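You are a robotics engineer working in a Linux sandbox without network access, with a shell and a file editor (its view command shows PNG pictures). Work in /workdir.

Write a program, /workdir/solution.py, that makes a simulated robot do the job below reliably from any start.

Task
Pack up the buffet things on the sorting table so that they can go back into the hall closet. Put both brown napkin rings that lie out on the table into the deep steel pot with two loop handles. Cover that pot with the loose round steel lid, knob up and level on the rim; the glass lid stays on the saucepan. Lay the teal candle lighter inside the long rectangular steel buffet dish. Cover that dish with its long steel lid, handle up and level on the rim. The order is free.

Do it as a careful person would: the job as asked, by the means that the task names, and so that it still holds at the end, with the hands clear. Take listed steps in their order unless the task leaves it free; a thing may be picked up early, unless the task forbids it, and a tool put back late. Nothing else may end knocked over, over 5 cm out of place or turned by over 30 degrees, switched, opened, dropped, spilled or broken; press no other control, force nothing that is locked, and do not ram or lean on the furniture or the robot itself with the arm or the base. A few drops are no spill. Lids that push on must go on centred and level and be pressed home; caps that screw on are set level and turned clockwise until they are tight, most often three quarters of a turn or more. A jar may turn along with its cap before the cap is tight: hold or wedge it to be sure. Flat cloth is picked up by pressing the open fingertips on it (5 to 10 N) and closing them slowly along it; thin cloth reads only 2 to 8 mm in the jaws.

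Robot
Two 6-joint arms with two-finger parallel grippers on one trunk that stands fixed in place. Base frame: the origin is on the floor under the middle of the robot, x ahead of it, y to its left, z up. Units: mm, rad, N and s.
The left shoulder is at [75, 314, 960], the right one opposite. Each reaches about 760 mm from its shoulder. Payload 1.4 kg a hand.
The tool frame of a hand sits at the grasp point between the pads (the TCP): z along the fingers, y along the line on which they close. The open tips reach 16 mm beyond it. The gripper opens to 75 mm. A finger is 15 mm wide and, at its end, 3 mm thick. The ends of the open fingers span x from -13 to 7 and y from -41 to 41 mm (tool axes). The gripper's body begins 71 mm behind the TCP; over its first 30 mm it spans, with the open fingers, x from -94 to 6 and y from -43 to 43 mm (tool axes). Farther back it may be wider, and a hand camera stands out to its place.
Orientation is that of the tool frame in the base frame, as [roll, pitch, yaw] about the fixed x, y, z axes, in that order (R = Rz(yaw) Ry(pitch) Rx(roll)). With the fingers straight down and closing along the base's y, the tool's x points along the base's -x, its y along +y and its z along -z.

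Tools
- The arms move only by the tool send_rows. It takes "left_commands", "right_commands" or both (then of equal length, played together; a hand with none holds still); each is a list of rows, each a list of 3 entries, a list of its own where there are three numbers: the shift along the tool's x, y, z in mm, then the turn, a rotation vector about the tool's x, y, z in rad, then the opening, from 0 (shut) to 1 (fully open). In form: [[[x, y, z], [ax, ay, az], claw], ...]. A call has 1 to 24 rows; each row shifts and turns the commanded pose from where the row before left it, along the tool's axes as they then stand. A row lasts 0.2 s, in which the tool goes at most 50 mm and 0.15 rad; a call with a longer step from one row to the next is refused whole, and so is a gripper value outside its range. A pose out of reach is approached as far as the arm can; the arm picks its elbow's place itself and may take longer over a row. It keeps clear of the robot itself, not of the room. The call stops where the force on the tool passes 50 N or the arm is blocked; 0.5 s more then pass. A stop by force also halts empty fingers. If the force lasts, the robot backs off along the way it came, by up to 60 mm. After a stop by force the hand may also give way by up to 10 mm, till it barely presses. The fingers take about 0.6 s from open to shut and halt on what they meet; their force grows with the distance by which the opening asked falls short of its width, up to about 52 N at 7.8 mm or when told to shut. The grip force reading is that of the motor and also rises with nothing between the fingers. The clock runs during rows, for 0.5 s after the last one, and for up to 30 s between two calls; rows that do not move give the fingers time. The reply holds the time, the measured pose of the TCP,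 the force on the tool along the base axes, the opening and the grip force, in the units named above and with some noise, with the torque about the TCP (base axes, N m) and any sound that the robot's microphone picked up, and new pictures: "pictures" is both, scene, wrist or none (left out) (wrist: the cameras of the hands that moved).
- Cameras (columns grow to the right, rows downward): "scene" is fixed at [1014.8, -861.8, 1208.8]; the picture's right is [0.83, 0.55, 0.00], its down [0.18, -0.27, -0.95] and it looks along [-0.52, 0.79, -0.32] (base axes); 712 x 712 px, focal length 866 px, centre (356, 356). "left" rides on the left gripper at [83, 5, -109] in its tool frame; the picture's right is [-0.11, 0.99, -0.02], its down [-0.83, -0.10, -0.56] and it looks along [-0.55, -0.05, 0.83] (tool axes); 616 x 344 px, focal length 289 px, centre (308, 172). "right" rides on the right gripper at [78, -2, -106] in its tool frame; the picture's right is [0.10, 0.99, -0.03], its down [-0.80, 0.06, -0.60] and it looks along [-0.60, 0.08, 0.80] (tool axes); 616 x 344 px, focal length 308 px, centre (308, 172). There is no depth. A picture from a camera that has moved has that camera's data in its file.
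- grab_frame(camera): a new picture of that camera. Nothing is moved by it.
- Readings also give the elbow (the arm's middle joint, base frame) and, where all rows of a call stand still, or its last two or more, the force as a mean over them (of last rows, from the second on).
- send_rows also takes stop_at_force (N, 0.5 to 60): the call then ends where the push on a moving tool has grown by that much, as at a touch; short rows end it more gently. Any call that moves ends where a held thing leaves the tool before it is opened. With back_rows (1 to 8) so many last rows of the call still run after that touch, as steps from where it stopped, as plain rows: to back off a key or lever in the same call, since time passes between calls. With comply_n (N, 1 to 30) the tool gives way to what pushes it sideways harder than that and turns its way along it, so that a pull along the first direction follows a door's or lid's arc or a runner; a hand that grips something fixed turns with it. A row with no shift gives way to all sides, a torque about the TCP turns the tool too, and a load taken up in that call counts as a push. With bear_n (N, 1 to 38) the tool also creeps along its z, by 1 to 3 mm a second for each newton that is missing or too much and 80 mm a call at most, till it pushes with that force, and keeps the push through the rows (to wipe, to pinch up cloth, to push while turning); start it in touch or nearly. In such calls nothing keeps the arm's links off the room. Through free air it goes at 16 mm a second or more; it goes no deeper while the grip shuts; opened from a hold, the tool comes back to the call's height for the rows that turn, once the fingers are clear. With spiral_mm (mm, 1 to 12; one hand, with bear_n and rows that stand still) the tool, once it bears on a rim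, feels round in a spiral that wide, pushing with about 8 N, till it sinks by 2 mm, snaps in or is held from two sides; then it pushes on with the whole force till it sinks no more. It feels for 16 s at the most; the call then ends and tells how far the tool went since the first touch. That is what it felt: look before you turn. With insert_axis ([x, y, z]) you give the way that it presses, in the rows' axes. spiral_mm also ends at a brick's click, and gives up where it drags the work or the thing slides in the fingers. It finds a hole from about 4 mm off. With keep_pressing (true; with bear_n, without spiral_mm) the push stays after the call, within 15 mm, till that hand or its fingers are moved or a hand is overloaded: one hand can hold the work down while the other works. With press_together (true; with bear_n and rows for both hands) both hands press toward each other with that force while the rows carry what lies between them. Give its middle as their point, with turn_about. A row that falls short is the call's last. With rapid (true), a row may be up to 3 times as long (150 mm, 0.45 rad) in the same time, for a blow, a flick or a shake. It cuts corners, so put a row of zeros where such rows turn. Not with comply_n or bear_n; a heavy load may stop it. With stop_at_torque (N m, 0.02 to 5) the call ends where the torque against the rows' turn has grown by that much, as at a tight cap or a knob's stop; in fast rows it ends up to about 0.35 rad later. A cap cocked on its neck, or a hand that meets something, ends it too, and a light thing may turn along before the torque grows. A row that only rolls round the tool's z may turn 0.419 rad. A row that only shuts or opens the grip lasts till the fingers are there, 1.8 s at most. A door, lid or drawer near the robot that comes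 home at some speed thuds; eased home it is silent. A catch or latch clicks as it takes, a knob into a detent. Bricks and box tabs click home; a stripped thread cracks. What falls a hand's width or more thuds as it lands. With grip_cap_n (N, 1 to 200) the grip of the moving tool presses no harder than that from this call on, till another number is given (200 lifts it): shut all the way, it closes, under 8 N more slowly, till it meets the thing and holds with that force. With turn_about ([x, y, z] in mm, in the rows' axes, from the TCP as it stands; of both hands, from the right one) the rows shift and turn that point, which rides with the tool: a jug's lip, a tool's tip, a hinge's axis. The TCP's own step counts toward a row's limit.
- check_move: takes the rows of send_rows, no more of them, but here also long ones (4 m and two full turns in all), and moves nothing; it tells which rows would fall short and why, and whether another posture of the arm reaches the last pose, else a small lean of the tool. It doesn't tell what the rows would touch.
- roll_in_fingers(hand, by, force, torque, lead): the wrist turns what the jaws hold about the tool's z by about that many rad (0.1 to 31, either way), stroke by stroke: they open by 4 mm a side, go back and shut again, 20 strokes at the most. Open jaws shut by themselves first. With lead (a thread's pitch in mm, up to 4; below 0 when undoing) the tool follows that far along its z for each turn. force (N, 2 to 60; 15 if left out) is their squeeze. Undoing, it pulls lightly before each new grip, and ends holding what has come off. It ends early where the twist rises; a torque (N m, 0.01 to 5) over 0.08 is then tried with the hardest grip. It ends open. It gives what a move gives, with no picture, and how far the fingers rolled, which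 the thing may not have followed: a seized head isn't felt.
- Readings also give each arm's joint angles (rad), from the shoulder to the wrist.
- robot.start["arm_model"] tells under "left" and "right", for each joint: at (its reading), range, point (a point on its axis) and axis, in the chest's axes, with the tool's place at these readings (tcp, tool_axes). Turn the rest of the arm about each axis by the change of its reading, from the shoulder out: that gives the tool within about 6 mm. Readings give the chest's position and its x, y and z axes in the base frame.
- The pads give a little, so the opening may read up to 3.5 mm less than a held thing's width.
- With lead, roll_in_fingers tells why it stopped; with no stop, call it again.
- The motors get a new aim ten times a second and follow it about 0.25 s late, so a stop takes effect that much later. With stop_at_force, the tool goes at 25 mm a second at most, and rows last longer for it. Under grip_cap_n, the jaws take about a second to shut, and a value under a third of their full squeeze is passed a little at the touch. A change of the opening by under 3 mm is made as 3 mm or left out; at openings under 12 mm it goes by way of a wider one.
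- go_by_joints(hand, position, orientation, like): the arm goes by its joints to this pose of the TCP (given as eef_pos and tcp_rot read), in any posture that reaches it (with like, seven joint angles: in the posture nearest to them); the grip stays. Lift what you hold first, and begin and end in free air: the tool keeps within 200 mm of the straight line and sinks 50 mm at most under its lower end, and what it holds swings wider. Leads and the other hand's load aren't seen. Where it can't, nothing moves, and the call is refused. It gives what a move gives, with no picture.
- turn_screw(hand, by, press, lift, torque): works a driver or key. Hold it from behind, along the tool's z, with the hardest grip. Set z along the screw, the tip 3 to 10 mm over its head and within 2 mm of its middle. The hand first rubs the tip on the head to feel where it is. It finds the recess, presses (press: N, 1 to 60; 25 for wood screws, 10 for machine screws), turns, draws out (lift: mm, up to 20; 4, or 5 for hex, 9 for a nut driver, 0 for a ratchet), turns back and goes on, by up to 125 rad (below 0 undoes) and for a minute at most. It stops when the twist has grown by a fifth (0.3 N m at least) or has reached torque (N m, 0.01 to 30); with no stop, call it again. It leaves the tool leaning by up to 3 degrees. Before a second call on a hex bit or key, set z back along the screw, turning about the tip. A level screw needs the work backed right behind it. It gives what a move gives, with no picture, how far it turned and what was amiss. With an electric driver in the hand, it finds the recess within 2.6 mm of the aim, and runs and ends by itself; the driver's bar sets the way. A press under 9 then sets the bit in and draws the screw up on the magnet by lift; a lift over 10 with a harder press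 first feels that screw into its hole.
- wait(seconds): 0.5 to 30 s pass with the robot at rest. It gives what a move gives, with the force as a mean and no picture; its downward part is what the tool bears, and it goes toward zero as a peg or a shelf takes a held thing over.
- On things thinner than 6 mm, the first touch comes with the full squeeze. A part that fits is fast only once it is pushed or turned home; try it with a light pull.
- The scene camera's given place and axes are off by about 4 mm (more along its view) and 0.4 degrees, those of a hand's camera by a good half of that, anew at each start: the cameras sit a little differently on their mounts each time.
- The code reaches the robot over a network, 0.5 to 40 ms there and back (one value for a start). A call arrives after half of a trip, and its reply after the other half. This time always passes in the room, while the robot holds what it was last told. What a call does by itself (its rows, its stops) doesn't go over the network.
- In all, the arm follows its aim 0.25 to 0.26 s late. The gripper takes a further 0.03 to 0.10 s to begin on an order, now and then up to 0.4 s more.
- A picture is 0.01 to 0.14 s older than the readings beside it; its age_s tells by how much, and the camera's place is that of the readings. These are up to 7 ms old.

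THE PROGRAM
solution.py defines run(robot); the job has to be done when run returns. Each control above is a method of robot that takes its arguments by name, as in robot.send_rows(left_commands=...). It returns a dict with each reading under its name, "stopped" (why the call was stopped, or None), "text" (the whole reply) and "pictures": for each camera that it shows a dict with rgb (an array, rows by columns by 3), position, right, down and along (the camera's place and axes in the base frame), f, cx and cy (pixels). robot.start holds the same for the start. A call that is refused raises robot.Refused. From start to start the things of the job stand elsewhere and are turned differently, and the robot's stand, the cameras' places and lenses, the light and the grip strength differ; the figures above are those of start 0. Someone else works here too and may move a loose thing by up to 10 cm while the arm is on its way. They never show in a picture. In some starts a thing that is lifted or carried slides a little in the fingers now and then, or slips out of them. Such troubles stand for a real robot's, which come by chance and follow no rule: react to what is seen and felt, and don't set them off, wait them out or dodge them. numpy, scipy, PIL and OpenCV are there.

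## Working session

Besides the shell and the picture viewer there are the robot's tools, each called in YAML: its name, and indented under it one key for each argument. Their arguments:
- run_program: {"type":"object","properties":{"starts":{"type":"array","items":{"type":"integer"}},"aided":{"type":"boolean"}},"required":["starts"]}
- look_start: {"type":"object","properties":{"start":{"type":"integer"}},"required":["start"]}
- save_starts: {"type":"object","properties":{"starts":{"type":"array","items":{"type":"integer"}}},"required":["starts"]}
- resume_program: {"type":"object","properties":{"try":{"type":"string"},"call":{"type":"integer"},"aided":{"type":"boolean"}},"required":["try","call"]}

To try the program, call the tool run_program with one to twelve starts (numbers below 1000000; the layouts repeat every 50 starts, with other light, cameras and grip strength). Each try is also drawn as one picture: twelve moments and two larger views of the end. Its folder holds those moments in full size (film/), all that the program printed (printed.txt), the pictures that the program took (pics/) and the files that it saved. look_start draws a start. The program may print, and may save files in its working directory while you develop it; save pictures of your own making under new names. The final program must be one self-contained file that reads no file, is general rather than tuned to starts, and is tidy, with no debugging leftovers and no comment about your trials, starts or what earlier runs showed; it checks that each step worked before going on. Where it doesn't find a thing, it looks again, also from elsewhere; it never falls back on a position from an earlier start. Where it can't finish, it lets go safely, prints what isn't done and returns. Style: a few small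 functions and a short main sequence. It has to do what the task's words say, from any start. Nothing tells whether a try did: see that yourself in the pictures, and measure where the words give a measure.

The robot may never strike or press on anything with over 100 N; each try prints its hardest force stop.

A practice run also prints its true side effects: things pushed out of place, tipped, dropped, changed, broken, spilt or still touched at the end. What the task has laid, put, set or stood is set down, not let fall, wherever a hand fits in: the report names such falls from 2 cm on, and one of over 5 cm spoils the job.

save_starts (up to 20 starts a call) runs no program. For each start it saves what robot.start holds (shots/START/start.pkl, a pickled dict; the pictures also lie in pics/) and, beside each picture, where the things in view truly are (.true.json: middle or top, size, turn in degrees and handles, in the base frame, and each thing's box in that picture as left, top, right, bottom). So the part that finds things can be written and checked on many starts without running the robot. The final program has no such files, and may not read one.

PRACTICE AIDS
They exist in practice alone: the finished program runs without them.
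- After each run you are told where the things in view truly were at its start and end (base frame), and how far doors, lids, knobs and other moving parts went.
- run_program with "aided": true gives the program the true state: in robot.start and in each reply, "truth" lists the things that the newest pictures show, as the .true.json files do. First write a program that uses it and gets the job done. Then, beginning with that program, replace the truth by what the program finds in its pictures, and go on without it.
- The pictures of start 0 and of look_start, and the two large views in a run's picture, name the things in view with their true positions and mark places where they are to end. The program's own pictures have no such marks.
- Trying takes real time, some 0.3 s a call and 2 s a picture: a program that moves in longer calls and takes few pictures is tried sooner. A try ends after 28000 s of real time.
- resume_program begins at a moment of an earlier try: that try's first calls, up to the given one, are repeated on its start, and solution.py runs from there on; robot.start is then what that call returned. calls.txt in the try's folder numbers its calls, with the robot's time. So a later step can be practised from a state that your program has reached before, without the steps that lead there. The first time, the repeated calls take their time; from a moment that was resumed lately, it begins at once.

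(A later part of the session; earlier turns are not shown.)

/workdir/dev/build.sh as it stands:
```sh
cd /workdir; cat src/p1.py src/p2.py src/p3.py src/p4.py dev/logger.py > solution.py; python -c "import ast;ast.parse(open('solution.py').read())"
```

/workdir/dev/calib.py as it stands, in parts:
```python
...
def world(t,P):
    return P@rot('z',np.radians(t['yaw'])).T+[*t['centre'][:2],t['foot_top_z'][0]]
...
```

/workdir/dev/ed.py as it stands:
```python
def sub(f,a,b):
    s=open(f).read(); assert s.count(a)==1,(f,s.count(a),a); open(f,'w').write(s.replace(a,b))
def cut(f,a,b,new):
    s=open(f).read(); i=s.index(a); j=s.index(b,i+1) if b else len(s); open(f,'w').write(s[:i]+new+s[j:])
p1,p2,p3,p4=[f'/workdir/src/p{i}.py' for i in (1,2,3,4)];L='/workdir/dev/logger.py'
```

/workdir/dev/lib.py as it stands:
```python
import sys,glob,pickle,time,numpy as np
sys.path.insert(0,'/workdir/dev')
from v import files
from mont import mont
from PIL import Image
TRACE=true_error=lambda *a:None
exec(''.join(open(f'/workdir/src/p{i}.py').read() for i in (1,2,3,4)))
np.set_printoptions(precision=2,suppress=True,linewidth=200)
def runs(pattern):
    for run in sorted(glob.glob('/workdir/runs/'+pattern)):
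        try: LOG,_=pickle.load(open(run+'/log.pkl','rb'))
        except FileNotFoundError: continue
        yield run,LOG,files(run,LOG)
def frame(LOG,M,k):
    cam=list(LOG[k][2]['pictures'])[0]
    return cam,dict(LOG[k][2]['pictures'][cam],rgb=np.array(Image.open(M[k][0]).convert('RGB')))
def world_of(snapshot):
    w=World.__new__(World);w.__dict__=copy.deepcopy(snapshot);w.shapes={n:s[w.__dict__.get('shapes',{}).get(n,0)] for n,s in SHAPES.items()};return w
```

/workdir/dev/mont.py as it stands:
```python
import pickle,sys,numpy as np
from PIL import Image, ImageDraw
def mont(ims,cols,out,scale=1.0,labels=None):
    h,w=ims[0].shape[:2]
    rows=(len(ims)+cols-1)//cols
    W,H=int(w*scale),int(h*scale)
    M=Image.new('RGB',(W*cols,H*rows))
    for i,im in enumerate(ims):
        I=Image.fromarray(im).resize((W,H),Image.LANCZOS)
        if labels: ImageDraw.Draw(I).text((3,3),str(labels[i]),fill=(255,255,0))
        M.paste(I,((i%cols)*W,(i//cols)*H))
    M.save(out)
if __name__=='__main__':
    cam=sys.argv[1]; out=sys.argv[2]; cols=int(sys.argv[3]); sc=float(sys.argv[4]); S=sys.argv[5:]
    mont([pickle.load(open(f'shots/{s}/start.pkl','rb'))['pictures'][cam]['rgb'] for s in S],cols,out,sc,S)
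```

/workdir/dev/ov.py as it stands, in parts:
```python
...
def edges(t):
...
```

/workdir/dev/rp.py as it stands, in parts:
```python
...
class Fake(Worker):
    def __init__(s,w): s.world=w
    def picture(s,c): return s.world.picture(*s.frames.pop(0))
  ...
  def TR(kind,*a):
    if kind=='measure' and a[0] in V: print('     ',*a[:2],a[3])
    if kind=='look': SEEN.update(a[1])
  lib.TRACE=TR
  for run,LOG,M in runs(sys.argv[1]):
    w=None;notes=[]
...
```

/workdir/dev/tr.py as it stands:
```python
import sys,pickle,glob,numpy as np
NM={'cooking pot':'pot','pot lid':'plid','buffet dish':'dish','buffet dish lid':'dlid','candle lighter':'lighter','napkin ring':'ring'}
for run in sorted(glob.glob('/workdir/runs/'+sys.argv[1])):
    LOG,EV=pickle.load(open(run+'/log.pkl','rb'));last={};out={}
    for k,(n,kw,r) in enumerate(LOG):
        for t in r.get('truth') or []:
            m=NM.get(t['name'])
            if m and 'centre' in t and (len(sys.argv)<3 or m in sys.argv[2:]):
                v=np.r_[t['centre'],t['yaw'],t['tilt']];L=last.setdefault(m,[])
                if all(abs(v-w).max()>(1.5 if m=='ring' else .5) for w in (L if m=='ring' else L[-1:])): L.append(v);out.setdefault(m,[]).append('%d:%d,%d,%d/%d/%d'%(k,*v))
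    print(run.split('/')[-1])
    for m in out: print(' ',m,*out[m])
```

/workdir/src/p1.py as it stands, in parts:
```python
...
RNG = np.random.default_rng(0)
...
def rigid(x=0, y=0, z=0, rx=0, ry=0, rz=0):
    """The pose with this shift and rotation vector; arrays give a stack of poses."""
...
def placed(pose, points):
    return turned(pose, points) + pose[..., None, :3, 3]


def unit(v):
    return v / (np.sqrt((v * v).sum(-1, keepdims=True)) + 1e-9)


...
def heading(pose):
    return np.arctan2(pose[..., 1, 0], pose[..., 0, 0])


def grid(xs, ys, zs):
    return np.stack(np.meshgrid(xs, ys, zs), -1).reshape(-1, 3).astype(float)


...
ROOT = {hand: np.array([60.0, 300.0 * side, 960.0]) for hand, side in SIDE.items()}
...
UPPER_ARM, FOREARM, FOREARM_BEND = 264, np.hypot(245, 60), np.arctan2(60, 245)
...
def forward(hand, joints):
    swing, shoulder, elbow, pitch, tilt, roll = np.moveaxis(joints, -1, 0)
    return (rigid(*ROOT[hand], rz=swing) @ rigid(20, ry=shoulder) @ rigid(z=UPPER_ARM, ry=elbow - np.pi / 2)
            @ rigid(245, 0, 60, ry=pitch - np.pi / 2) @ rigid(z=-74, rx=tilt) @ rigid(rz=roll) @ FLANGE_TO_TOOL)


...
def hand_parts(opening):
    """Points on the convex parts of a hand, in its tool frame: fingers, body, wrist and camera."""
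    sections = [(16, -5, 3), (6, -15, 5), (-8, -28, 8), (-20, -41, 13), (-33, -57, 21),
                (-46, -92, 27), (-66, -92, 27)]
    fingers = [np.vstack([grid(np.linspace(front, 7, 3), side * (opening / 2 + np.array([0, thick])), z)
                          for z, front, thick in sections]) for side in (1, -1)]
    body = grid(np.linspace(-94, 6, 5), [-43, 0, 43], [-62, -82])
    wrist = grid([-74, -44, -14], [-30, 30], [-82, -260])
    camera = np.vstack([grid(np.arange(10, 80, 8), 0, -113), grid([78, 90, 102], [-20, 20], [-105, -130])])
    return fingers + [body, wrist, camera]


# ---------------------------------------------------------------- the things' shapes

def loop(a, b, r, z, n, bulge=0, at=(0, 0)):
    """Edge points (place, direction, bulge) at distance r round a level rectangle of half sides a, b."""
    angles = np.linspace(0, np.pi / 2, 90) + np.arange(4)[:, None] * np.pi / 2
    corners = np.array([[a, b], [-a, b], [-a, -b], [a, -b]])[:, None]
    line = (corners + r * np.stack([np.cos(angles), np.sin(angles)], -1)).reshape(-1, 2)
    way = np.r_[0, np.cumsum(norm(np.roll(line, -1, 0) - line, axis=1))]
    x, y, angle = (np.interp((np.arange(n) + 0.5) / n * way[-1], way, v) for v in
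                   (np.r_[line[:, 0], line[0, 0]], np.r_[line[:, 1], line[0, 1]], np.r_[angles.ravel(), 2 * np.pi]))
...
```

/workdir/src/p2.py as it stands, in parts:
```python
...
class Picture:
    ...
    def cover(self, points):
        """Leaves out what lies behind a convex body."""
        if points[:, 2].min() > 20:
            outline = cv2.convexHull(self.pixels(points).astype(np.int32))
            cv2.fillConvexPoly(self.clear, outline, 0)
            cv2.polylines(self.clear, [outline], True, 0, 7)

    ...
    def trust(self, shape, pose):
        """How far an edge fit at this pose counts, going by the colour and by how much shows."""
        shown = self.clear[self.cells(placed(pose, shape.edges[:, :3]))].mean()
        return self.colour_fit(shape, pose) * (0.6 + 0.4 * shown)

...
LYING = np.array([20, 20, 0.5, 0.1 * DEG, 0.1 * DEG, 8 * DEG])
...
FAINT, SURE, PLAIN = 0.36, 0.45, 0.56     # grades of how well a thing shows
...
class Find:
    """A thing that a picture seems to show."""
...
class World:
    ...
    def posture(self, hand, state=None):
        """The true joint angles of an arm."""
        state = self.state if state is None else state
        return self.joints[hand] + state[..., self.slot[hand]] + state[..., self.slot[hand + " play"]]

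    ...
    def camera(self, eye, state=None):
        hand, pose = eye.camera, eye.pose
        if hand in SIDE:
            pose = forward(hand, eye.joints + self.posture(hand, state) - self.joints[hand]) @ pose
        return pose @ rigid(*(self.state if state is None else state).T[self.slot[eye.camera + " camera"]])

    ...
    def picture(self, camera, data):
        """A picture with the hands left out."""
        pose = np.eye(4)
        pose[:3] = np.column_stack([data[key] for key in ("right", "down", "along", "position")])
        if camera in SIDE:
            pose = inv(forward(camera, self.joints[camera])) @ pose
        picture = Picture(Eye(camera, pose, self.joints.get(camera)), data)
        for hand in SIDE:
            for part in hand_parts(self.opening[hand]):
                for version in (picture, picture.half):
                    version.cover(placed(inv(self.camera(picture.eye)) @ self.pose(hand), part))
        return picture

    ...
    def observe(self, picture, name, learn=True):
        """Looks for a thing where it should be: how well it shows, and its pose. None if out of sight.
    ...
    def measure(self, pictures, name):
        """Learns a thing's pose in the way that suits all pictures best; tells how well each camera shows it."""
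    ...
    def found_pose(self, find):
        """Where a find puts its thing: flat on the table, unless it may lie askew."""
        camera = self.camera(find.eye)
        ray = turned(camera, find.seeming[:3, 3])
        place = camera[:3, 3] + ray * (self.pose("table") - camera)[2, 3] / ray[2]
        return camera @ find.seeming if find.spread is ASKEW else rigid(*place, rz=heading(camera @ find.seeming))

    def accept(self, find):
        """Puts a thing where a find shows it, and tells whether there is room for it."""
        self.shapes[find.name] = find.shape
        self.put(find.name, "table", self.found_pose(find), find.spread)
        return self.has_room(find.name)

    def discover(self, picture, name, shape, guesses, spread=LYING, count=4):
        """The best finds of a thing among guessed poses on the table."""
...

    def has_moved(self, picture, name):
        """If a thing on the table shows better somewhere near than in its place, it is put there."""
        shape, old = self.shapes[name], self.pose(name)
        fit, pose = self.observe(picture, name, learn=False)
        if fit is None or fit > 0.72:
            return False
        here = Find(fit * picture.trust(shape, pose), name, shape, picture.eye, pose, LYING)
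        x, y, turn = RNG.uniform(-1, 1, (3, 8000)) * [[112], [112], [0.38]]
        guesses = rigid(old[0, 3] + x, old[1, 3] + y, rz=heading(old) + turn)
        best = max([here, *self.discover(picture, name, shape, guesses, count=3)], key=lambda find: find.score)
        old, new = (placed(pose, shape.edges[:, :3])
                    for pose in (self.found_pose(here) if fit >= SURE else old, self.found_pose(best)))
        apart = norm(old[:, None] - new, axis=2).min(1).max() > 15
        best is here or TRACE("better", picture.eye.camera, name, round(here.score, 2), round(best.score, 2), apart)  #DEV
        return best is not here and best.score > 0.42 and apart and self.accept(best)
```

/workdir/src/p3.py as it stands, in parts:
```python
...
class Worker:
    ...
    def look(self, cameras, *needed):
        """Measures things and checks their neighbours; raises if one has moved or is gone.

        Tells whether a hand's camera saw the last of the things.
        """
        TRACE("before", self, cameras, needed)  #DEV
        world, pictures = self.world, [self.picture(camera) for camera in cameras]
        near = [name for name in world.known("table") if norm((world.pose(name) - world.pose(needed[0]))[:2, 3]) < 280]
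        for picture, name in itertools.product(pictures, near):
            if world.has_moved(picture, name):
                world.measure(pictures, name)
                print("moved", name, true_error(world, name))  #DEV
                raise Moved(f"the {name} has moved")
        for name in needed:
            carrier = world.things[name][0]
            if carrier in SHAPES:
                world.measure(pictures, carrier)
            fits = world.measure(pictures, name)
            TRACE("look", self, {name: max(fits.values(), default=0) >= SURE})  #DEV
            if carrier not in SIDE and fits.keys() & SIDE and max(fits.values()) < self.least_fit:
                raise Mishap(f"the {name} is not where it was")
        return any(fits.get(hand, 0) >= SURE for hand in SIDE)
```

View /workdir/dev/m1.png

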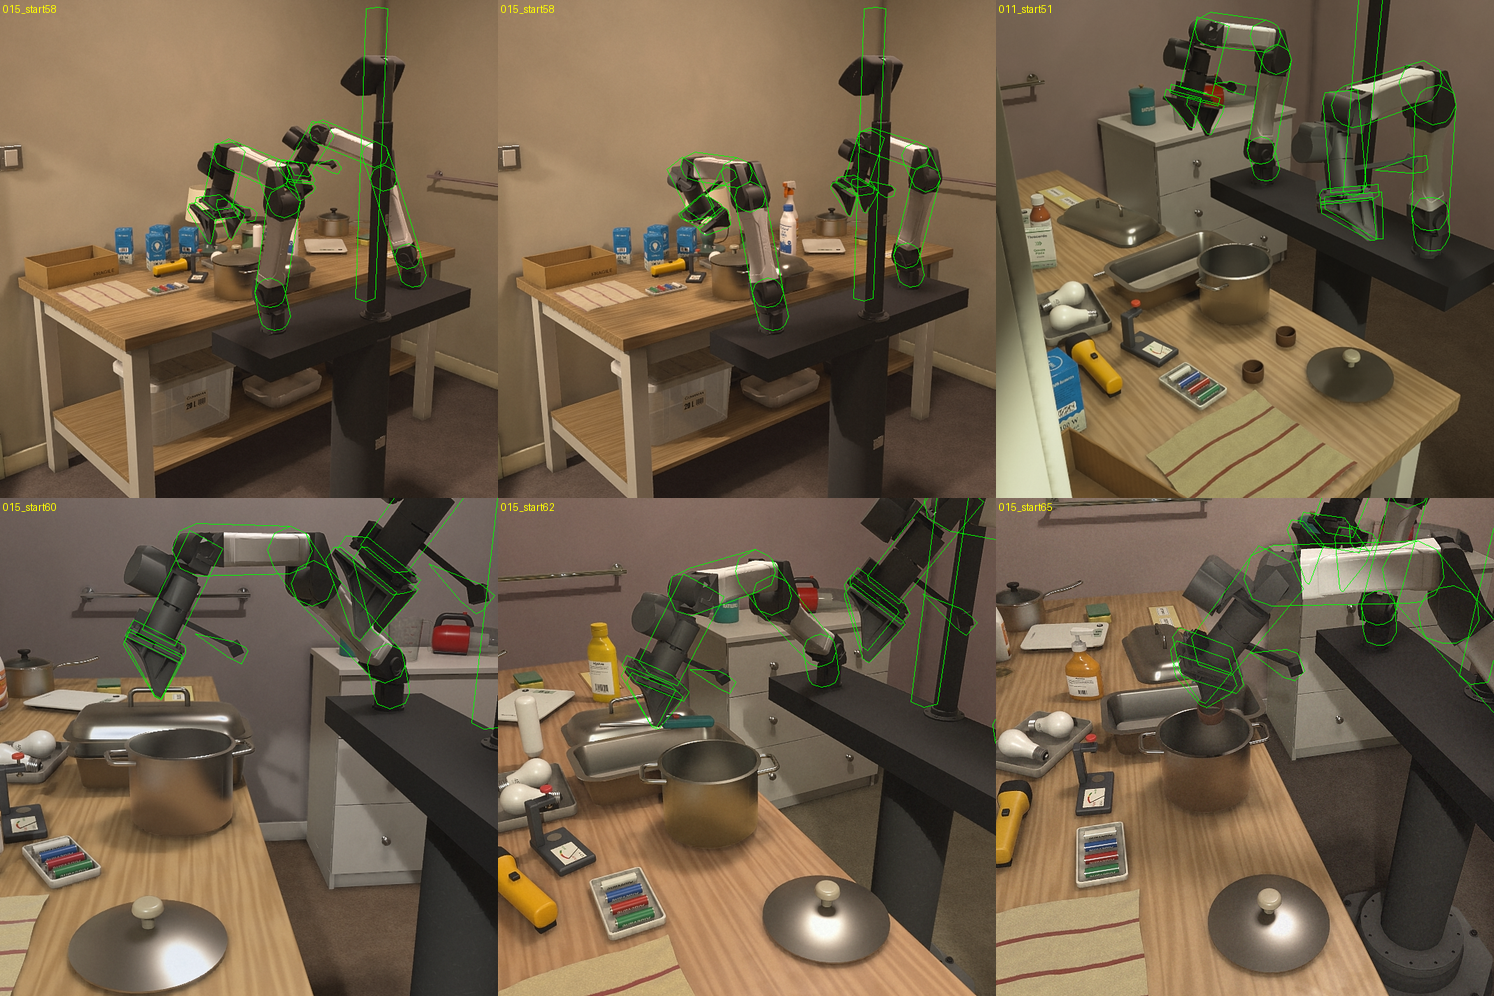

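```bash
cd /workdir/dev && (python rp.py '01[15]_start*' > /tmp/rp_old.txt 2>&1 &) ; sleep 3; python - <<'E'
from ed import *
sub(p1,'''    return fingers + [body, wrist, camera]
''','''    return fingers + [body, wrist, camera]


def robot_parts(hand, joints, opening):
    """Points on the convex parts of an arm, its hand and the mast, in the base frame."""
    shoulder = rigid(*ROOT[hand], rz=joints[0]) @ rigid(20, ry=joints[1])
    elbow = shoulder @ rigid(z=UPPER_ARM, ry=joints[2] - np.pi / 2)
    chain = [ROOT[hand] - [0, 0, 60], shoulder[:3, 3], elbow[:3, 3], *placed(elbow, grid([55, 245], 0, 60))]
    ball, mast = 40 * unit(grid([-1, 0, 1], [-1, 0, 1], [-1, 0, 1])), grid([-52, -18], [-17, 17], [890, 1500])
    links = [np.vstack([a + ball, b + ball]) for a, b in zip(chain, chain[1:])]
    return [mast, *links, *(placed(forward(hand, joints), part) for part in hand_parts(opening))]
''')
sub(p2,'''            for part in hand_parts(self.opening[hand]):
                for version in (picture, picture.half):
                    version.cover(placed(inv(self.camera(picture.eye)) @ self.pose(hand), part))''','''            for part in robot_parts(hand, self.posture(hand), self.opening[hand]):
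                for version in (picture, picture.half):
                    version.cover(placed(inv(self.camera(picture.eye)), part))''')
sub(p2,'A picture with the hands left out.','A picture with the robot left out.')
cut(p2,'    def has_moved',None,'''    def better_place(self, picture, name):
        """A find near a thing's place on the table that shows better than that place, if there is one."""
        shape, old = self.shapes[name], self.pose(name)
        fit, pose = self.observe(picture, name, learn=False)
        if fit is None or fit > 0.72:
            return None
        here = Find(fit * picture.trust(shape, pose), name, shape, picture.eye, pose, LYING)
        x, y, turn = RNG.uniform(-1, 1, (3, 8000)) * [[112], [112], [0.38]]
        guesses = rigid(old[0, 3] + x, old[1, 3] + y, rz=heading(old) + turn)
        best = max([here, *self.discover(picture, name, shape, guesses, count=3)], key=lambda find: find.score)
        old, new = (placed(pose, shape.edges[:, :3])
                    for pose in (self.found_pose(here) if fit >= SURE else old, self.found_pose(best)))
        apart = norm(old[:, None] - new, axis=2).min(1).max() > 15
        best is here or TRACE("better", picture.eye.camera, name, round(here.score, 2), round(best.score, 2), apart)  #DEV
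        return best if best is not here and best.score > 0.42 and apart else None

    def has_moved(self, pictures, name):
        """If the pictures together show a thing better somewhere near than in its place, it is put there."""
        def evidence(world):
            return sum(max(fit - 0.4, 0) for fit in world.measure(pictures, name).values())

        for picture in pictures:
            find, twin = self.better_place(picture, name), self.twin()
            find and twin.accept(find) and TRACE("evidence", name, round(evidence(twin.twin()), 2), round(evidence(self.twin()), 2))  #DEV
            if find and twin.accept(find) and evidence(twin) > evidence(self.twin()):
                vars(self).update(vars(twin))
                return True
        return False
''')
sub(p3,'''        for picture, name in itertools.product(pictures, near):
            if world.has_moved(picture, name):
                world.measure(pictures, name)
''','''        for name in near:
            if world.has_moved(pictures, name):
''')
sub('rp.py',"    if kind=='look': SEEN.update(a[1])\n","    if kind=='look': SEEN.update(a[1])\n    if kind=='evidence': notes.append('{%d %s %.2f/%.2f}'%(k,*a))\n")
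E
timeout 570 python rp.py '01[15]_start*' > /tmp/rp_new.txt 2>&1; cat /tmp/rp_old.txt; echo; cat /tmp/rp_new.txt
```

```text
Traceback (most recent call last):
  File "/workdir/dev/rp.py", line 39, in <module>
    try: F.look(cams,*needed);seen={n for n in needed if SEEN[n]}
         ~~~~~~^^^^^^^^^^^^^^
  File "<string>", line 881, in look
AttributeError: 'Fake' object has no attribute 'least_fit'

Traceback (most recent call last):
  File "/workdir/dev/rp.py", line 40, in <module>
    try: F.look(cams,*needed);seen={n for n in needed if SEEN[n]}
         ~~~~~~^^^^^^^^^^^^^^
  File "<string>", line 903, in look
AttributeError: 'Fake' object has no attribute 'least_fit'
```

```bash
cd /workdir/dev && sed -i 's/def __init__(s,w): s.world=w/def __init__(s,w): s.world=w;s.least_fit=FAINT/' rp.py && export OMP_NUM_THREADS=1 && (timeout 570 python rp.py '011_start*' > /tmp/rp_a.txt 2>&1 & timeout 570 python rp.py '015_start*' > /tmp/rp_b.txt 2>&1; wait); cat /tmp/rp_a.txt /tmp/rp_b.txt; grep -H moved ../runs/011_*/printed.txt | cut -c9-120
```

```text
moved pot lid None
011_start50 cpu 71 {248 pot lid 0.79/0.00} 248:the pot lid has moved(82>8)
moved ring 2 None
011_start51 cpu 132 {98 ring 2 0.61/0.00} 98:the ring 2 has moved(47>10)
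moved ring 1 None
011_start57 cpu 211 {15 ring 1 0.46/0.27} 15:the ring 1 has moved(3>6) {235 dish 0.46/0.60}
011_start66 cpu 269 {14 ring 2 0.23/0.50}
moved ring 1 None
moved lighter None
011_start67 cpu 339 {15 ring 1 0.43/0.30} 15:the ring 1 has moved(5>9) {102 pot 0.18/0.16} 139:the lighter is not where it was(54>54) {143 lighter 0.26/0.00} 143:the lighter has moved(54>31)
moved ring 1 None
011_start69 cpu 398 {54 ring 1 0.50/0.00} 54:the ring 1 has moved(51>8)
('dish lid', False) 12 xy z tilt yaw unseen: mean [1.1  0.93 0.23 0.06 0.  ] max [2.2  1.88 0.45 0.1  0.  ]
('dish lid', True) 6 xy z tilt yaw unseen: mean [0.74 0.77 0.21 0.24 0.  ] max [1.06 1.2  0.35 0.49 0.  ]
('lighter', False) 6 xy z tilt yaw unseen: mean [3.31 0.67 0.36 0.45 0.  ] max [4.47 1.36 0.8  0.95 0.  ]
('lighter', True) 12 xy z tilt yaw unseen: mean [6.37 2.93 1.42 1.25 0.  ] max [11.89  8.81  3.77  2.83  0.  ]
('pot lid', False) 12 xy z tilt yaw unseen: mean [0.82 0.53 0.58 0.   0.  ] max [1.72 1.1  1.29 0.   0.  ]
('pot lid', True) 7 xy z tilt yaw unseen: mean [0.76 0.81 0.28 0.   0.  ] max [1.28 1.97 0.81 0.   0.  ]
('ring', False) 13 xy z tilt yaw unseen: mean [1.51 1.14 0.64 0.   0.  ] max [3.41 2.05 1.21 0.   0.  ]
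('ring', True) 24 xy z tilt yaw unseen: mean [2.8  1.92 2.19 0.   0.21] max [8.11 8.5  5.22 0.   1.  ]
015_start56 cpu 60
moved pot None
015_start58 cpu 130 {7 pot 0.34/0.24} the pot has moved {11 pot 0.31/0.30} {284 pot 0.06/0.01} {298 pot 0.11/0.26}
015_start59 cpu 186
015_start60 cpu 241
015_start62 cpu 302
015_start65 cpu 363 {13 ring 2 0.46/0.53} {17 ring 2 0.22/0.32}
('dish lid', False) 15 xy z tilt yaw unseen: mean [1.81 2.07 0.38 0.67 0.  ] max [5.01 6.07 0.85 1.24 0.  ]
('dish lid', True) 7 xy z tilt yaw unseen: mean [1.23 0.22 0.55 0.31 0.  ] max [2.43 0.39 0.96 1.28 0.  ]
('lighter', False) 6 xy z tilt yaw unseen: mean [4.36 0.76 0.16 0.3  0.  ] max [5.98 1.48 0.32 0.57 0.  ]
('lighter', True) 12 xy z tilt yaw unseen: mean [4.06 3.9  3.35 1.67 0.  ] max [ 8.79 11.66 10.96  5.76  0.  ]
('pot lid', False) 14 xy z tilt yaw unseen: mean [1.04 0.69 0.67 0.   0.  ] max [2.05 1.4  1.51 0.   0.  ]
('pot lid', True) 8 xy z tilt yaw unseen: mean [0.93 0.56 0.25 0.   0.  ] max [2.77 1.12 0.53 0.   0.  ]
('ring', False) 9 xy z tilt yaw unseen: mean [1.74 0.79 0.73 0.   0.  ] max [2.85 2.83 1.53 0.   0.  ]
('ring', True) 18 xy z tilt yaw unseen: mean [3.07 2.55 3.42 0.   0.11] max [ 8.73 11.09 15.72  0.    1.  ]
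011_start50/printed.txt:[249] pot lid: the pot lid has moved
011_start51/printed.txt:[99] ring 2: the ring 2 has moved
011_start69/printed.txt:[55] ring 1: the ring 1 has moved
```

```bash
cd /workdir && python dev/tr.py 011_start67 lighter; cat runs/011_start67/printed.txt; awk -F'[][ ]' '$2>=130 && $2<=152' runs/011_start67/trace.txt | grep -v "sent\|miss\|route" | cut -c1-170; python dev/v.py 011_start67 135-147
```

```text
011_start67
  lighter 0:562,-238,815/-7/0 138:588,-283,815/-7/0 145:589,-279,815/-8/1 146:588,-279,840/-8/1 150:592,-96,927/0/9 154:585,-94,838/1/0 155:587,-94,827/1/0 156:585,-94,819/1/0 157:586,-94,820/1/0 158:587,-91,819/2/0
[236] pot lid: the pot lid is not between the fingers
[295] All packed.
[295] cpu 105 mem 452
[132 233s]    chk right dish like 0.77 surprise 1.3
[132 233s]    chk scene dish like 0.54 surprise 0.2
[132 233s]    chk scene dish lid like 0.66 surprise 0.2
[132 233s]    measure lighter {'right': 0.82} [0.81] [1.6]
[132 233s] LOOK lighter True  true-est [-18.2  -6.4  -5.6] yaw -0.8 tilt 0/0.0
[132 233s] placed lighter [ 79.1 146.    0.2] tilt 0.0 yaw 173.5
[132 233s] transfer lighter 11.1
[137 240s]    chk right dish like 0.74 surprise 5.0
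[137 240s]    chk left dish like 0.71 surprise 0.9
[137 240s]    chk left dish lid like 0.79 surprise 1.4
[137 240s]    chk scene dish like 0.54 surprise 0.1
[137 240s]    chk scene dish lid like 0.66 surprise 0.2
[137 240s]    measure lighter {'right': 0.83, 'left': 0.76} [1.58] [2.2, 2.0]
[137 240s] LOOK lighter True  true-est [-18.4  -6.4  -5.5] yaw -0.8 tilt 0/0.0
[140 244s]    chk right dish like 0.61 surprise 8.9
[140 244s]    chk scene dish like 0.55 surprise 0.1
[140 244s]    chk scene dish lid like 0.67 surprise 0.2
[140 244s]    measure lighter {'right': 0.53} [0.44, 0.44, 0.47, 0.39] [19.3]
[140 244s] LOOK lighter True  true-est [ -7.9 -17.3  -5.4] yaw -1.6 tilt 0/0.0
[144 249s]    chk scene dish like 0.54 surprise 0.0
[144 249s]    chk scene dish lid like 0.70 surprise 0.2
[144 249s]    measure lighter {'right': 0.7} [0.69] [5.8]
[144 249s] LOOK lighter True  true-est [-12.7 -14.2  -5.3] yaw -1.2 tilt 0/0.0
[149 253s]    chk left pot like 0.69 surprise 1.3
[149 253s]    chk scene pot like 0.58 surprise 0.3
[149 253s]    measure dish {'scene': 0.54, 'right': 0.67, 'left': 0.75} [1.91, 1.94, 1.95, 1.85, 1.88, 1.85] [0.1, 3.6, 1.9]
[149 253s] LOOK dish True  true-est [-16.5 -10.7  -6.2] yaw -1.2 tilt 0/0.0
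[149 253s]    measure lighter {'left': 0.54, 'scene': 0.59, 'right': 0.61} [0.95, 1.73, 1.66, 0.92, 1.68, 1.68] [0.6, 0.3, 0.1]
[149 253s] LOOK lighter True  true-est [-16.1 -10.3  -8.3] yaw -0.5 tilt 1/1.8
[149 253s] transfer lighter 11.9
```

View /workdir/dev/m1.png

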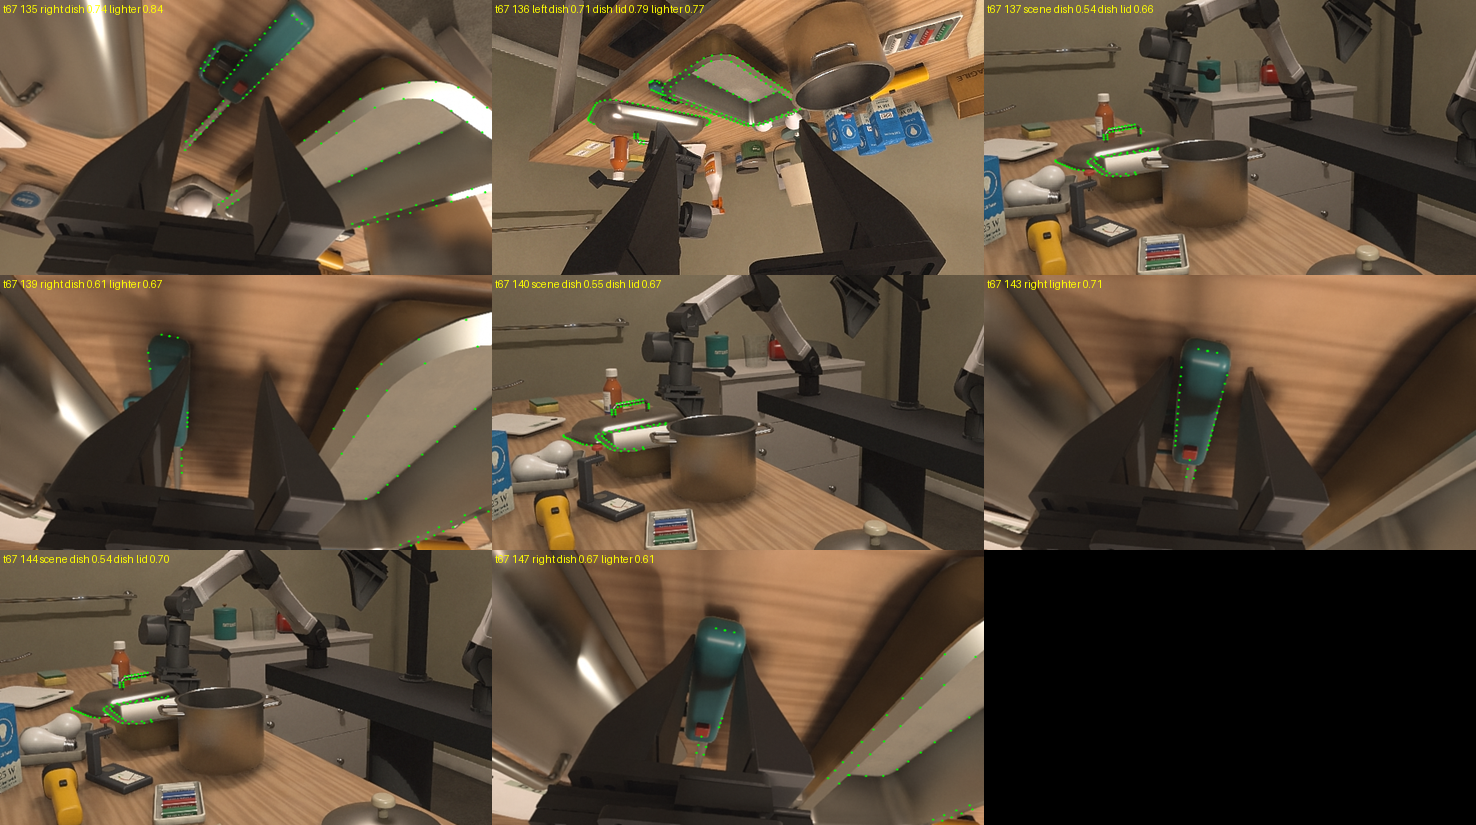

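```bash
cd /workdir && sh dev/build.sh && grep -n "def has_moved\|def better_place\|def robot_parts\|UNSAFE\|0.88" solution.py
```

```text
131:def robot_parts(hand, joints, opening):
267:        wood = np.median(warm[warmth >= np.quantile(warmth, 0.88)], 0) if len(warm) else 0
590:    def better_place(self, picture, name):
606:    def has_moved(self, pictures, name):
675:UNSAFE = 80     # a plan that costs more would run into something
737:        if least > UNSAFE:
```

run_program:
  starts: [102,103,104,105,107,111,113,118]
  aided: true

```text
start 102: the program ran to its end; ended at 503 s after 292 calls; force stops 0; side effects: none; picture: runs/016_start102/film.png
truly, at the start (base frame, mm): napkin ring middle [521.0, 232.0, 818.0], turned 51.0 degrees; napkin ring middle [592.0, 255.0, 818.0], turned 91.0 degrees; pot lid middle [592.0, 421.0, 830.0], turned 94.0 degrees; cooking pot middle [531.0, 108.0, 865.0], turned -2.0 degrees; candle lighter middle [532.0, -227.0, 814.0], turned 162.0 degrees; buffet dish lid middle [509.0, -457.0, 842.0], turned 74.0 degrees; buffet dish middle [524.0, -90.0, 836.0], turned -5.0 degrees; lighter safety catch middle [559.0, -250.0, 826.0], slid to 0.0 (shut 0.0, open 8.0); lighter trigger middle [569.0, -231.0, 814.0], slid to -0.0 (shut 0.0, open 8.0); battery middle [737.0, 271.0, 815.0], turned -95.0 degrees; battery middle [734.0, 243.0, 815.0], turned -95.0 degrees; battery middle [732.0, 216.0, 815.0], turned -95.0 degrees; small tray middle [733.0, 228.0, 810.0], turned -95.0 degrees; battery middle [730.0, 189.0, 815.0], turned -95.0 degrees; medicine bottle middle [754.0, -377.0, 872.0], turned -151.0 degrees; lid middle [754.0, -377.0, 933.0], turned -151.0 degrees
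truly, at the end (base frame, mm): pot lid middle [532.0, 108.0, 951.0], turned 10.0 degrees; cooking pot middle [531.0, 108.0, 865.0], turned -2.0 degrees; buffet dish lid middle [523.0, -91.0, 907.0], turned 175.0 degrees; buffet dish middle [524.0, -90.0, 836.0], turned -5.0 degrees
truly, parts that move: lighter safety catch slides from 0 (shut) to 8 (open) mm: 0 at the start, 0 to 0 on the way, 0 at the end; lighter trigger slides from 0 (shut) to 8 (open) mm: -0 at the start, -0 to -0 on the way, -0 at the end; battery tester button slides from 0 (shut) to 8 (open) mm: -0 at the start, -0 to -0 on the way, -0 at the end; flashlight switch slides from 0 (shut) to 12 (open) mm: 0 at the start, 0 to 0 on the way, 0 at the end; meter pointer turns from 0 (shut) to 70 (open) degrees: 0 at the start, 0 to 0 on the way, 0 at the end; kitchen scale tare button slides from 0 (shut) to 2 (open) mm: -0 at the start, -0 to -0 on the way, -0 at the end; hundred watt bulb carton lid turns from 0 (shut) to 160 (open) degrees: 0.8 at the start, 0.8 to 0.8 on the way, 0.8 at the end
[149] lighter: the lighter is not between the fingers
[292] All packed.
[292] cpu 108 mem 462

start 103: the program ran to its end; ended at 460 s after 271 calls; force stops 0; side effects: none; picture: runs/016_start103/film.png
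truly, at the start (base frame, mm): napkin ring middle [495.0, 283.0, 816.0], turned 56.0 degrees; napkin ring middle [589.0, 295.0, 816.0], turned 117.0 degrees; pot lid middle [501.0, 456.0, 828.0], turned 44.0 degrees; cooking pot middle [561.0, 140.0, 863.0], turned 10.0 degrees; candle lighter middle [573.0, -201.0, 812.0], turned 0.0 degrees; buffet dish lid middle [572.0, -420.0, 841.0], turned 100.0 degrees; buffet dish middle [572.0, -47.0, 835.0], turned 2.0 degrees; sticky label middle [551.0, -670.0, 805.0], turned -88.0 degrees; kitchen scale tare button middle [738.0, -571.0, 821.0], slid to -0.0 (shut 0.0, open 2.0)
truly, at the end (base frame, mm): pot lid middle [563.0, 141.0, 950.0], turned 14.0 degrees; cooking pot middle [563.0, 141.0, 863.0], turned 11.0 degrees; buffet dish lid middle [569.0, -48.0, 906.0], turned -178.0 degrees; buffet dish middle [572.0, -47.0, 835.0], turned 2.0 degrees
truly, parts that move: kitchen scale tare button slides from 0 (shut) to 2 (open) mm: -0 at the start, -0 to -0 on the way, -0 at the end; battery tester button slides from 0 (shut) to 8 (open) mm: -0 at the start, -0 to -0 on the way, -0 at the end; flashlight switch slides from 0 (shut) to 12 (open) mm: 0 at the start, 0 to 0 on the way, 0 at the end; lighter trigger slides from 0 (shut) to 8 (open) mm: -0 at the start, -0 to -0 on the way, -0 at the end; lighter safety catch slides from 0 (shut) to 8 (open) mm: 0 at the start, 0 to 0 on the way, 0 at the end; meter pointer turns from 0 (shut) to 70 (open) degrees: 0 at the start, 0 to 0 on the way, 0 at the end
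[50] moved pot lid  true-est [ 3.3 -0.1  0.1] yaw -1.8 tilt 0/0.0
[271] All packed.
[271] cpu 102 mem 471

start 104: the program ran to its end; ended at 547 s after 299 calls; force stops 0; side effects: none; picture: runs/016_start104/film.png
truly, at the start (base frame, mm): napkin ring middle [479.0, 270.0, 824.0], turned -108.0 degrees; napkin ring middle [640.0, 305.0, 824.0], turned 24.0 degrees; pot lid middle [497.0, 427.0, 835.0], turned -16.0 degrees; cooking pot middle [555.0, 134.0, 870.0], turned 19.0 degrees; candle lighter middle [608.0, -219.0, 819.0], turned -14.0 degrees; buffet dish lid middle [668.0, -362.0, 847.0], turned 5.0 degrees; buffet dish middle [614.0, -49.0, 841.0], turned 6.0 degrees; lighter trigger middle [570.0, -218.0, 819.0], slid to -0.0 (shut 0.0, open 8.0); lighter safety catch middle [579.0, -199.0, 831.0], slid to 0.0 (shut 0.0, open 8.0); medicine bottle middle [604.0, 590.0, 877.0], turned -28.0 degrees; lid middle [604.0, 590.0, 938.0], turned -28.0 degrees; battery middle [752.0, 346.0, 820.0], turned -84.0 degrees; battery middle [755.0, 319.0, 820.0], turned -84.0 degrees; battery middle [758.0, 292.0, 820.0], turned -84.0 degrees; small tray middle [756.0, 304.0, 815.0], turned -84.0 degrees; battery middle [761.0, 262.0, 820.0], turned -84.0 degrees
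truly, at the end (base frame, mm): pot lid middle [555.0, 134.0, 956.0], turned -97.0 degrees; cooking pot middle [555.0, 134.0, 870.0], turned 19.0 degrees; buffet dish lid middle [612.0, -51.0, 912.0], turned 6.0 degrees; buffet dish middle [614.0, -49.0, 841.0], turned 6.0 degrees; lid middle [604.0, 590.0, 938.0], turned -28.0 degrees
truly, parts that move: lighter trigger slides from 0 (shut) to 8 (open) mm: -0 at the start, -0 to -0 on the way, -0 at the end; lighter safety catch slides from 0 (shut) to 8 (open) mm: 0 at the start, 0 to 0 on the way, 0 at the end; battery tester button slides from 0 (shut) to 8 (open) mm: -0 at the start, -0 to -0 on the way, -0 at the end; meter pointer turns from 0 (shut) to 70 (open) degrees: 0 at the start, 0 to 0 on the way, 0 at the end; flashlight switch slides from 0 (shut) to 12 (open) mm: 0 at the start, 0 to 0 on the way, 0 at the end; kitchen scale tare button slides from 0 (shut) to 2 (open) mm: -0 at the start, -0 to -0 on the way, -0 at the end; spray bottle trigger turns from 0 (shut) to 20 (open) degrees: -0 at the start, -0 to -0 on the way, -0 at the end
[106] ring 2: the ring 2 is not between the fingers
[284] moved pot  true-est [ 9.4 14.2 -2.5] yaw -16.2 tilt 0/0.0
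[291] moved pot  true-est [ 1.   3.8 -3.2] yaw -0.6 tilt 0/0.0
[294] moved pot  true-est [ 2.3 11.7 -2.8] yaw -10.8 tilt 0/0.0
[299] All packed.
[299] cpu 117 mem 470

start 105: the program ran to its end; ended at 456 s after 262 calls; force stops 0; side effects: none; picture: runs/016_start105/film.png
truly, at the start (base frame, mm): napkin ring middle [568.0, 336.0, 814.0], turned -74.0 degrees; napkin ring middle [699.0, 249.0, 814.0], turned 36.0 degrees; pot lid middle [564.0, 491.0, 826.0], turned 91.0 degrees; cooking pot middle [515.0, 176.0, 861.0], turned 64.0 degrees; candle lighter middle [570.0, -264.0, 810.0], turned -5.0 degrees; buffet dish lid middle [592.0, -401.0, 838.0], turned -174.0 degrees; buffet dish middle [593.0, -92.0, 832.0], turned -1.0 degrees; lighter trigger middle [533.0, -269.0, 810.0], slid to -0.0 (shut 0.0, open 8.0); lighter safety catch middle [539.0, -248.0, 822.0], slid to 0.0 (shut 0.0, open 8.0); medicine bottle middle [514.0, -601.0, 868.0], turned 165.0 degrees
truly, at the end (base frame, mm): pot lid middle [515.0, 176.0, 947.0], turned 45.0 degrees; cooking pot middle [515.0, 176.0, 861.0], turned 64.0 degrees; buffet dish lid middle [592.0, -93.0, 903.0], turned 179.0 degrees; buffet dish middle [593.0, -92.0, 832.0], turned -1.0 degrees; lid middle [514.0, -601.0, 929.0], turned 165.0 degrees; medicine bottle middle [514.0, -601.0, 868.0], turned 165.0 degrees
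truly, parts that move: lighter trigger slides from 0 (shut) to 8 (open) mm: -0 at the start, -0 to -0 on the way, -0 at the end; lighter safety catch slides from 0 (shut) to 8 (open) mm: 0 at the start, 0 to 0 on the way, 0 at the end; battery tester button slides from 0 (shut) to 8 (open) mm: -0 at the start, -0 to -0 on the way, -0 at the end; flashlight switch slides from 0 (shut) to 12 (open) mm: 0 at the start, 0 to 0 on the way, 0 at the end; meter pointer turns from 0 (shut) to 70 (open) degrees: 0 at the start, 0 to 0 on the way, 0 at the end; kitchen scale tare button slides from 0 (shut) to 2 (open) mm: -0 at the start, -0 to -0 on the way, -0 at the end
[262] All packed.
[262] cpu 86 mem 465

start 107: the program ran to its end; ended at 504 s after 284 calls; force stops 0; side effects: none; picture: runs/016_start107/film.png
truly, at the start (base frame, mm): napkin ring middle [439.0, 209.0, 810.0], turned -26.0 degrees; napkin ring middle [497.0, 280.0, 810.0], turned -31.0 degrees; pot lid middle [553.0, 478.0, 822.0], turned -147.0 degrees; cooking pot middle [531.0, 96.0, 857.0], turned 1.0 degrees; candle lighter middle [483.0, -236.0, 806.0], turned 2.0 degrees; buffet dish top [539.0, -105.0, 799.0], turned 0.0 degrees; buffet dish lid middle [513.0, -389.0, 834.0], turned 15.0 degrees; buffet dish middle [539.0, -105.0, 828.0], turned 0.0 degrees; lighter trigger middle [446.0, -245.0, 805.0], slid to -0.0 (shut 0.0, open 8.0); box of gauze pads middle [557.0, -578.0, 848.0], turned -61.0 degrees; battery middle [717.0, 273.0, 807.0], turned -90.0 degrees; battery middle [717.0, 246.0, 807.0], turned -90.0 degrees; small tray middle [717.0, 231.0, 802.0], turned -90.0 degrees; battery middle [717.0, 219.0, 807.0], turned -90.0 degrees; battery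 middle [717.0, 191.0, 807.0], turned -90.0 degrees; battery tester middle [702.0, 90.0, 840.0], turned -91.0 degrees
truly, at the end (base frame, mm): pot lid middle [531.0, 96.0, 943.0], turned -160.0 degrees; cooking pot middle [531.0, 96.0, 857.0], turned 0.0 degrees; buffet dish lid middle [539.0, -104.0, 899.0], turned 0.0 degrees; buffet dish middle [539.0, -104.0, 828.0], turned 0.0 degrees; box of gauze pads middle [557.0, -578.0, 848.0], turned -61.0 degrees
truly, parts that move: lighter trigger slides from 0 (shut) to 8 (open) mm: -0 at the start, -0 to -0 on the way, -0 at the end; battery tester button slides from 0 (shut) to 8 (open) mm: -0 at the start, -0 to -0 on the way, -0 at the end; lighter safety catch slides from 0 (shut) to 8 (open) mm: 0 at the start, 0 to 0 on the way, 0 at the end; flashlight switch slides from 0 (shut) to 12 (open) mm: 0 at the start, 0 to 0 on the way, 0 at the end; meter pointer turns from 0 (shut) to 70 (open) degrees: 0 at the start, 0 to 0 on the way, 0 at the end; hundred watt bulb carton lid turns from 0 (shut) to 160 (open) degrees: 0.8 at the start, 0.8 to 0.8 on the way, 0.8 at the end; kitchen scale tare button slides from 0 (shut) to 2 (open) mm: -0 at the start, -0 to -0 on the way, -0 at the end
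[141] lighter: the lighter is not where it was
[284] All packed.
[284] cpu 110 mem 476

start 111: the program ran to its end; ended at 473 s after 265 calls; force stops 0; side effects: none; picture: runs/016_start111/film.png
truly, at the start (base frame, mm): napkin ring middle [463.0, 180.0, 807.0], turned -77.0 degrees; napkin ring middle [541.0, 290.0, 807.0], turned 170.0 degrees; pot lid middle [531.0, 441.0, 819.0], turned -17.0 degrees; cooking pot middle [529.0, 59.0, 854.0], turned 4.0 degrees; candle lighter middle [560.0, -270.0, 803.0], turned -8.0 degrees; buffet dish lid middle [503.0, -411.0, 831.0], turned -2.0 degrees; buffet dish middle [552.0, -128.0, 825.0], turned -3.0 degrees; lighter trigger middle [523.0, -273.0, 802.0], slid to -0.0 (shut 0.0, open 8.0); lighter safety catch middle [529.0, -252.0, 815.0], slid to 0.0 (shut 0.0, open 8.0); box of gauze pads middle [467.0, -619.0, 845.0], turned -166.0 degrees; battery middle [753.0, 243.0, 803.0], turned -93.0 degrees; battery middle [752.0, 213.0, 803.0], turned -93.0 degrees; small tray middle [751.0, 196.0, 798.0], turned -93.0 degrees; battery middle [750.0, 183.0, 803.0], turned -93.0 degrees; body lotion pump bottle middle [776.0, -351.0, 881.0], turned 142.0 degrees; battery middle [748.0, 153.0, 803.0], turned -93.0 degrees
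truly, at the end (base frame, mm): pot lid middle [529.0, 59.0, 941.0], turned -49.0 degrees; cooking pot middle [529.0, 59.0, 854.0], turned 4.0 degrees; buffet dish lid middle [550.0, -129.0, 896.0], turned -4.0 degrees; buffet dish middle [552.0, -128.0, 825.0], turned -3.0 degrees; box of gauze pads middle [467.0, -619.0, 845.0], turned -166.0 degrees
truly, parts that move: lighter trigger slides from 0 (shut) to 8 (open) mm: -0 at the start, -0 to -0 on the way, -0 at the end; lighter safety catch slides from 0 (shut) to 8 (open) mm: 0 at the start, 0 to 0 on the way, 0 at the end; body lotion pump bottle pump slides from 0 (shut) to 13 (open) mm: -0 at the start, -0 to -0 on the way, -0 at the end; battery tester button slides from 0 (shut) to 8 (open) mm: -0 at the start, -0 to -0 on the way, -0 at the end; flashlight switch slides from 0 (shut) to 12 (open) mm: 0 at the start, 0 to 0 on the way, 0 at the end; meter pointer turns from 0 (shut) to 70 (open) degrees: 0 at the start, 0 to 0 on the way, 0 at the end
[265] All packed.
[265] cpu 105 mem 494

start 113: the program ran to its end; ended at 508 s after 289 calls; force stops 0; side effects: none; picture: runs/016_start113/film.png
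truly, at the start (base frame, mm): napkin ring middle [446.0, 237.0, 813.0], turned -93.0 degrees; napkin ring middle [541.0, 230.0, 813.0], turned -124.0 degrees; pot lid middle [506.0, 498.0, 824.0], turned 88.0 degrees; cooking pot middle [505.0, 111.0, 859.0], turned 11.0 degrees; candle lighter middle [517.0, -235.0, 808.0], turned 1.0 degrees; buffet dish top [537.0, -87.0, 801.0], turned -2.0 degrees; buffet dish lid middle [541.0, -375.0, 836.0], turned 5.0 degrees; buffet dish middle [537.0, -87.0, 831.0], turned -2.0 degrees; lighter trigger middle [481.0, -244.0, 808.0], slid to -0.0 (shut 0.0, open 8.0); battery middle [701.0, 230.0, 809.0], turned -102.0 degrees; battery middle [707.0, 258.0, 809.0], turned -102.0 degrees; battery middle [695.0, 202.0, 809.0], turned -102.0 degrees; small tray middle [703.0, 243.0, 804.0], turned -102.0 degrees; battery middle [712.0, 287.0, 809.0], turned -102.0 degrees; battery tester button middle [734.0, 56.0, 893.0], slid to -0.0 (shut 0.0, open 8.0); medicine bottle middle [810.0, -255.0, 866.0], turned -91.0 degrees
truly, at the end (base frame, mm): pot lid middle [506.0, 111.0, 946.0], turned 58.0 degrees; cooking pot middle [506.0, 112.0, 859.0], turned 11.0 degrees; buffet dish lid middle [536.0, -87.0, 901.0], turned -2.0 degrees; buffet dish middle [537.0, -87.0, 831.0], turned -2.0 degrees; tube bulb middle [484.0, -581.0, 865.0], turned 99.0 degrees
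truly, parts that move: lighter trigger slides from 0 (shut) to 8 (open) mm: -0 at the start, -0 to -0 on the way, -0 at the end; battery tester button slides from 0 (shut) to 8 (open) mm: -0 at the start, -0 to -0 on the way, -0 at the end; lighter safety catch slides from 0 (shut) to 8 (open) mm: 0 at the start, 0 to 0 on the way, 0 at the end; flashlight switch slides from 0 (shut) to 12 (open) mm: 0 at the start, 0 to 0 on the way, 0 at the end; spray bottle trigger turns from 0 (shut) to 20 (open) degrees: -0 at the start, -0 to -0 on the way, -0 at the end
[102] ring 2: the ring 2 is not where it was
[112] moved ring 2  true-est [ 9.6 -4.6 -4. ] yaw 87.6 tilt 0/0.0
[289] All packed.
[289] cpu 115 mem 470

start 118: the program ran to its end; ended at 455 s after 263 calls; force stops 0; side effects: none; picture: runs/016_start118/film.png
truly, at the start (base frame, mm): napkin ring middle [496.0, 183.0, 815.0], turned -19.0 degrees; napkin ring middle [677.0, 204.0, 815.0], turned -13.0 degrees; pot lid middle [566.0, 392.0, 826.0], turned -55.0 degrees; cooking pot middle [571.0, 53.0, 861.0], turned -13.0 degrees; candle lighter middle [619.0, -285.0, 810.0], turned 7.0 degrees; buffet dish lid middle [561.0, -435.0, 838.0], turned -11.0 degrees; buffet dish middle [586.0, -129.0, 832.0], turned -1.0 degrees; lighter safety catch middle [585.0, -276.0, 822.0], slid to 0.0 (shut 0.0, open 8.0); lighter trigger middle [584.0, -297.0, 810.0], slid to -0.0 (shut 0.0, open 8.0); box of gauze pads middle [476.0, -631.0, 852.0], turned -19.0 degrees; forty-five watt bulb middle [838.0, -220.0, 826.0], turned 177.0 degrees
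truly, at the end (base frame, mm): pot lid middle [572.0, 53.0, 947.0], turned -145.0 degrees; cooking pot middle [572.0, 54.0, 861.0], turned -14.0 degrees; buffet dish lid middle [585.0, -131.0, 903.0], turned 0.0 degrees; buffet dish middle [586.0, -129.0, 832.0], turned -1.0 degrees; box of gauze pads middle [476.0, -631.0, 852.0], turned -19.0 degrees
truly, parts that move: lighter safety catch slides from 0 (shut) to 8 (open) mm: 0 at the start, 0 to 0 on the way, 0 at the end; lighter trigger slides from 0 (shut) to 8 (open) mm: -0 at the start, -0 to -0 on the way, -0 at the end; battery tester button slides from 0 (shut) to 8 (open) mm: -0 at the start, -0 to -0 on the way, -0 at the end; flashlight switch slides from 0 (shut) to 12 (open) mm: 0 at the start, 0 to 0 on the way, 0 at the end; meter pointer turns from 0 (shut) to 70 (open) degrees: 0 at the start, 0 to 0 on the way, 0 at the end; kitchen scale tare button slides from 0 (shut) to 2 (open) mm: -0 at the start, -0 to -0 on the way, -0 at the end; twenty-five watt bulb carton lid turns from 0 (shut) to 160 (open) degrees: 0.8 at the start, 0.8 to 0.8 on the way, 0.8 at the end
[263] All packed.
[263] cpu 99 mem 487
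```

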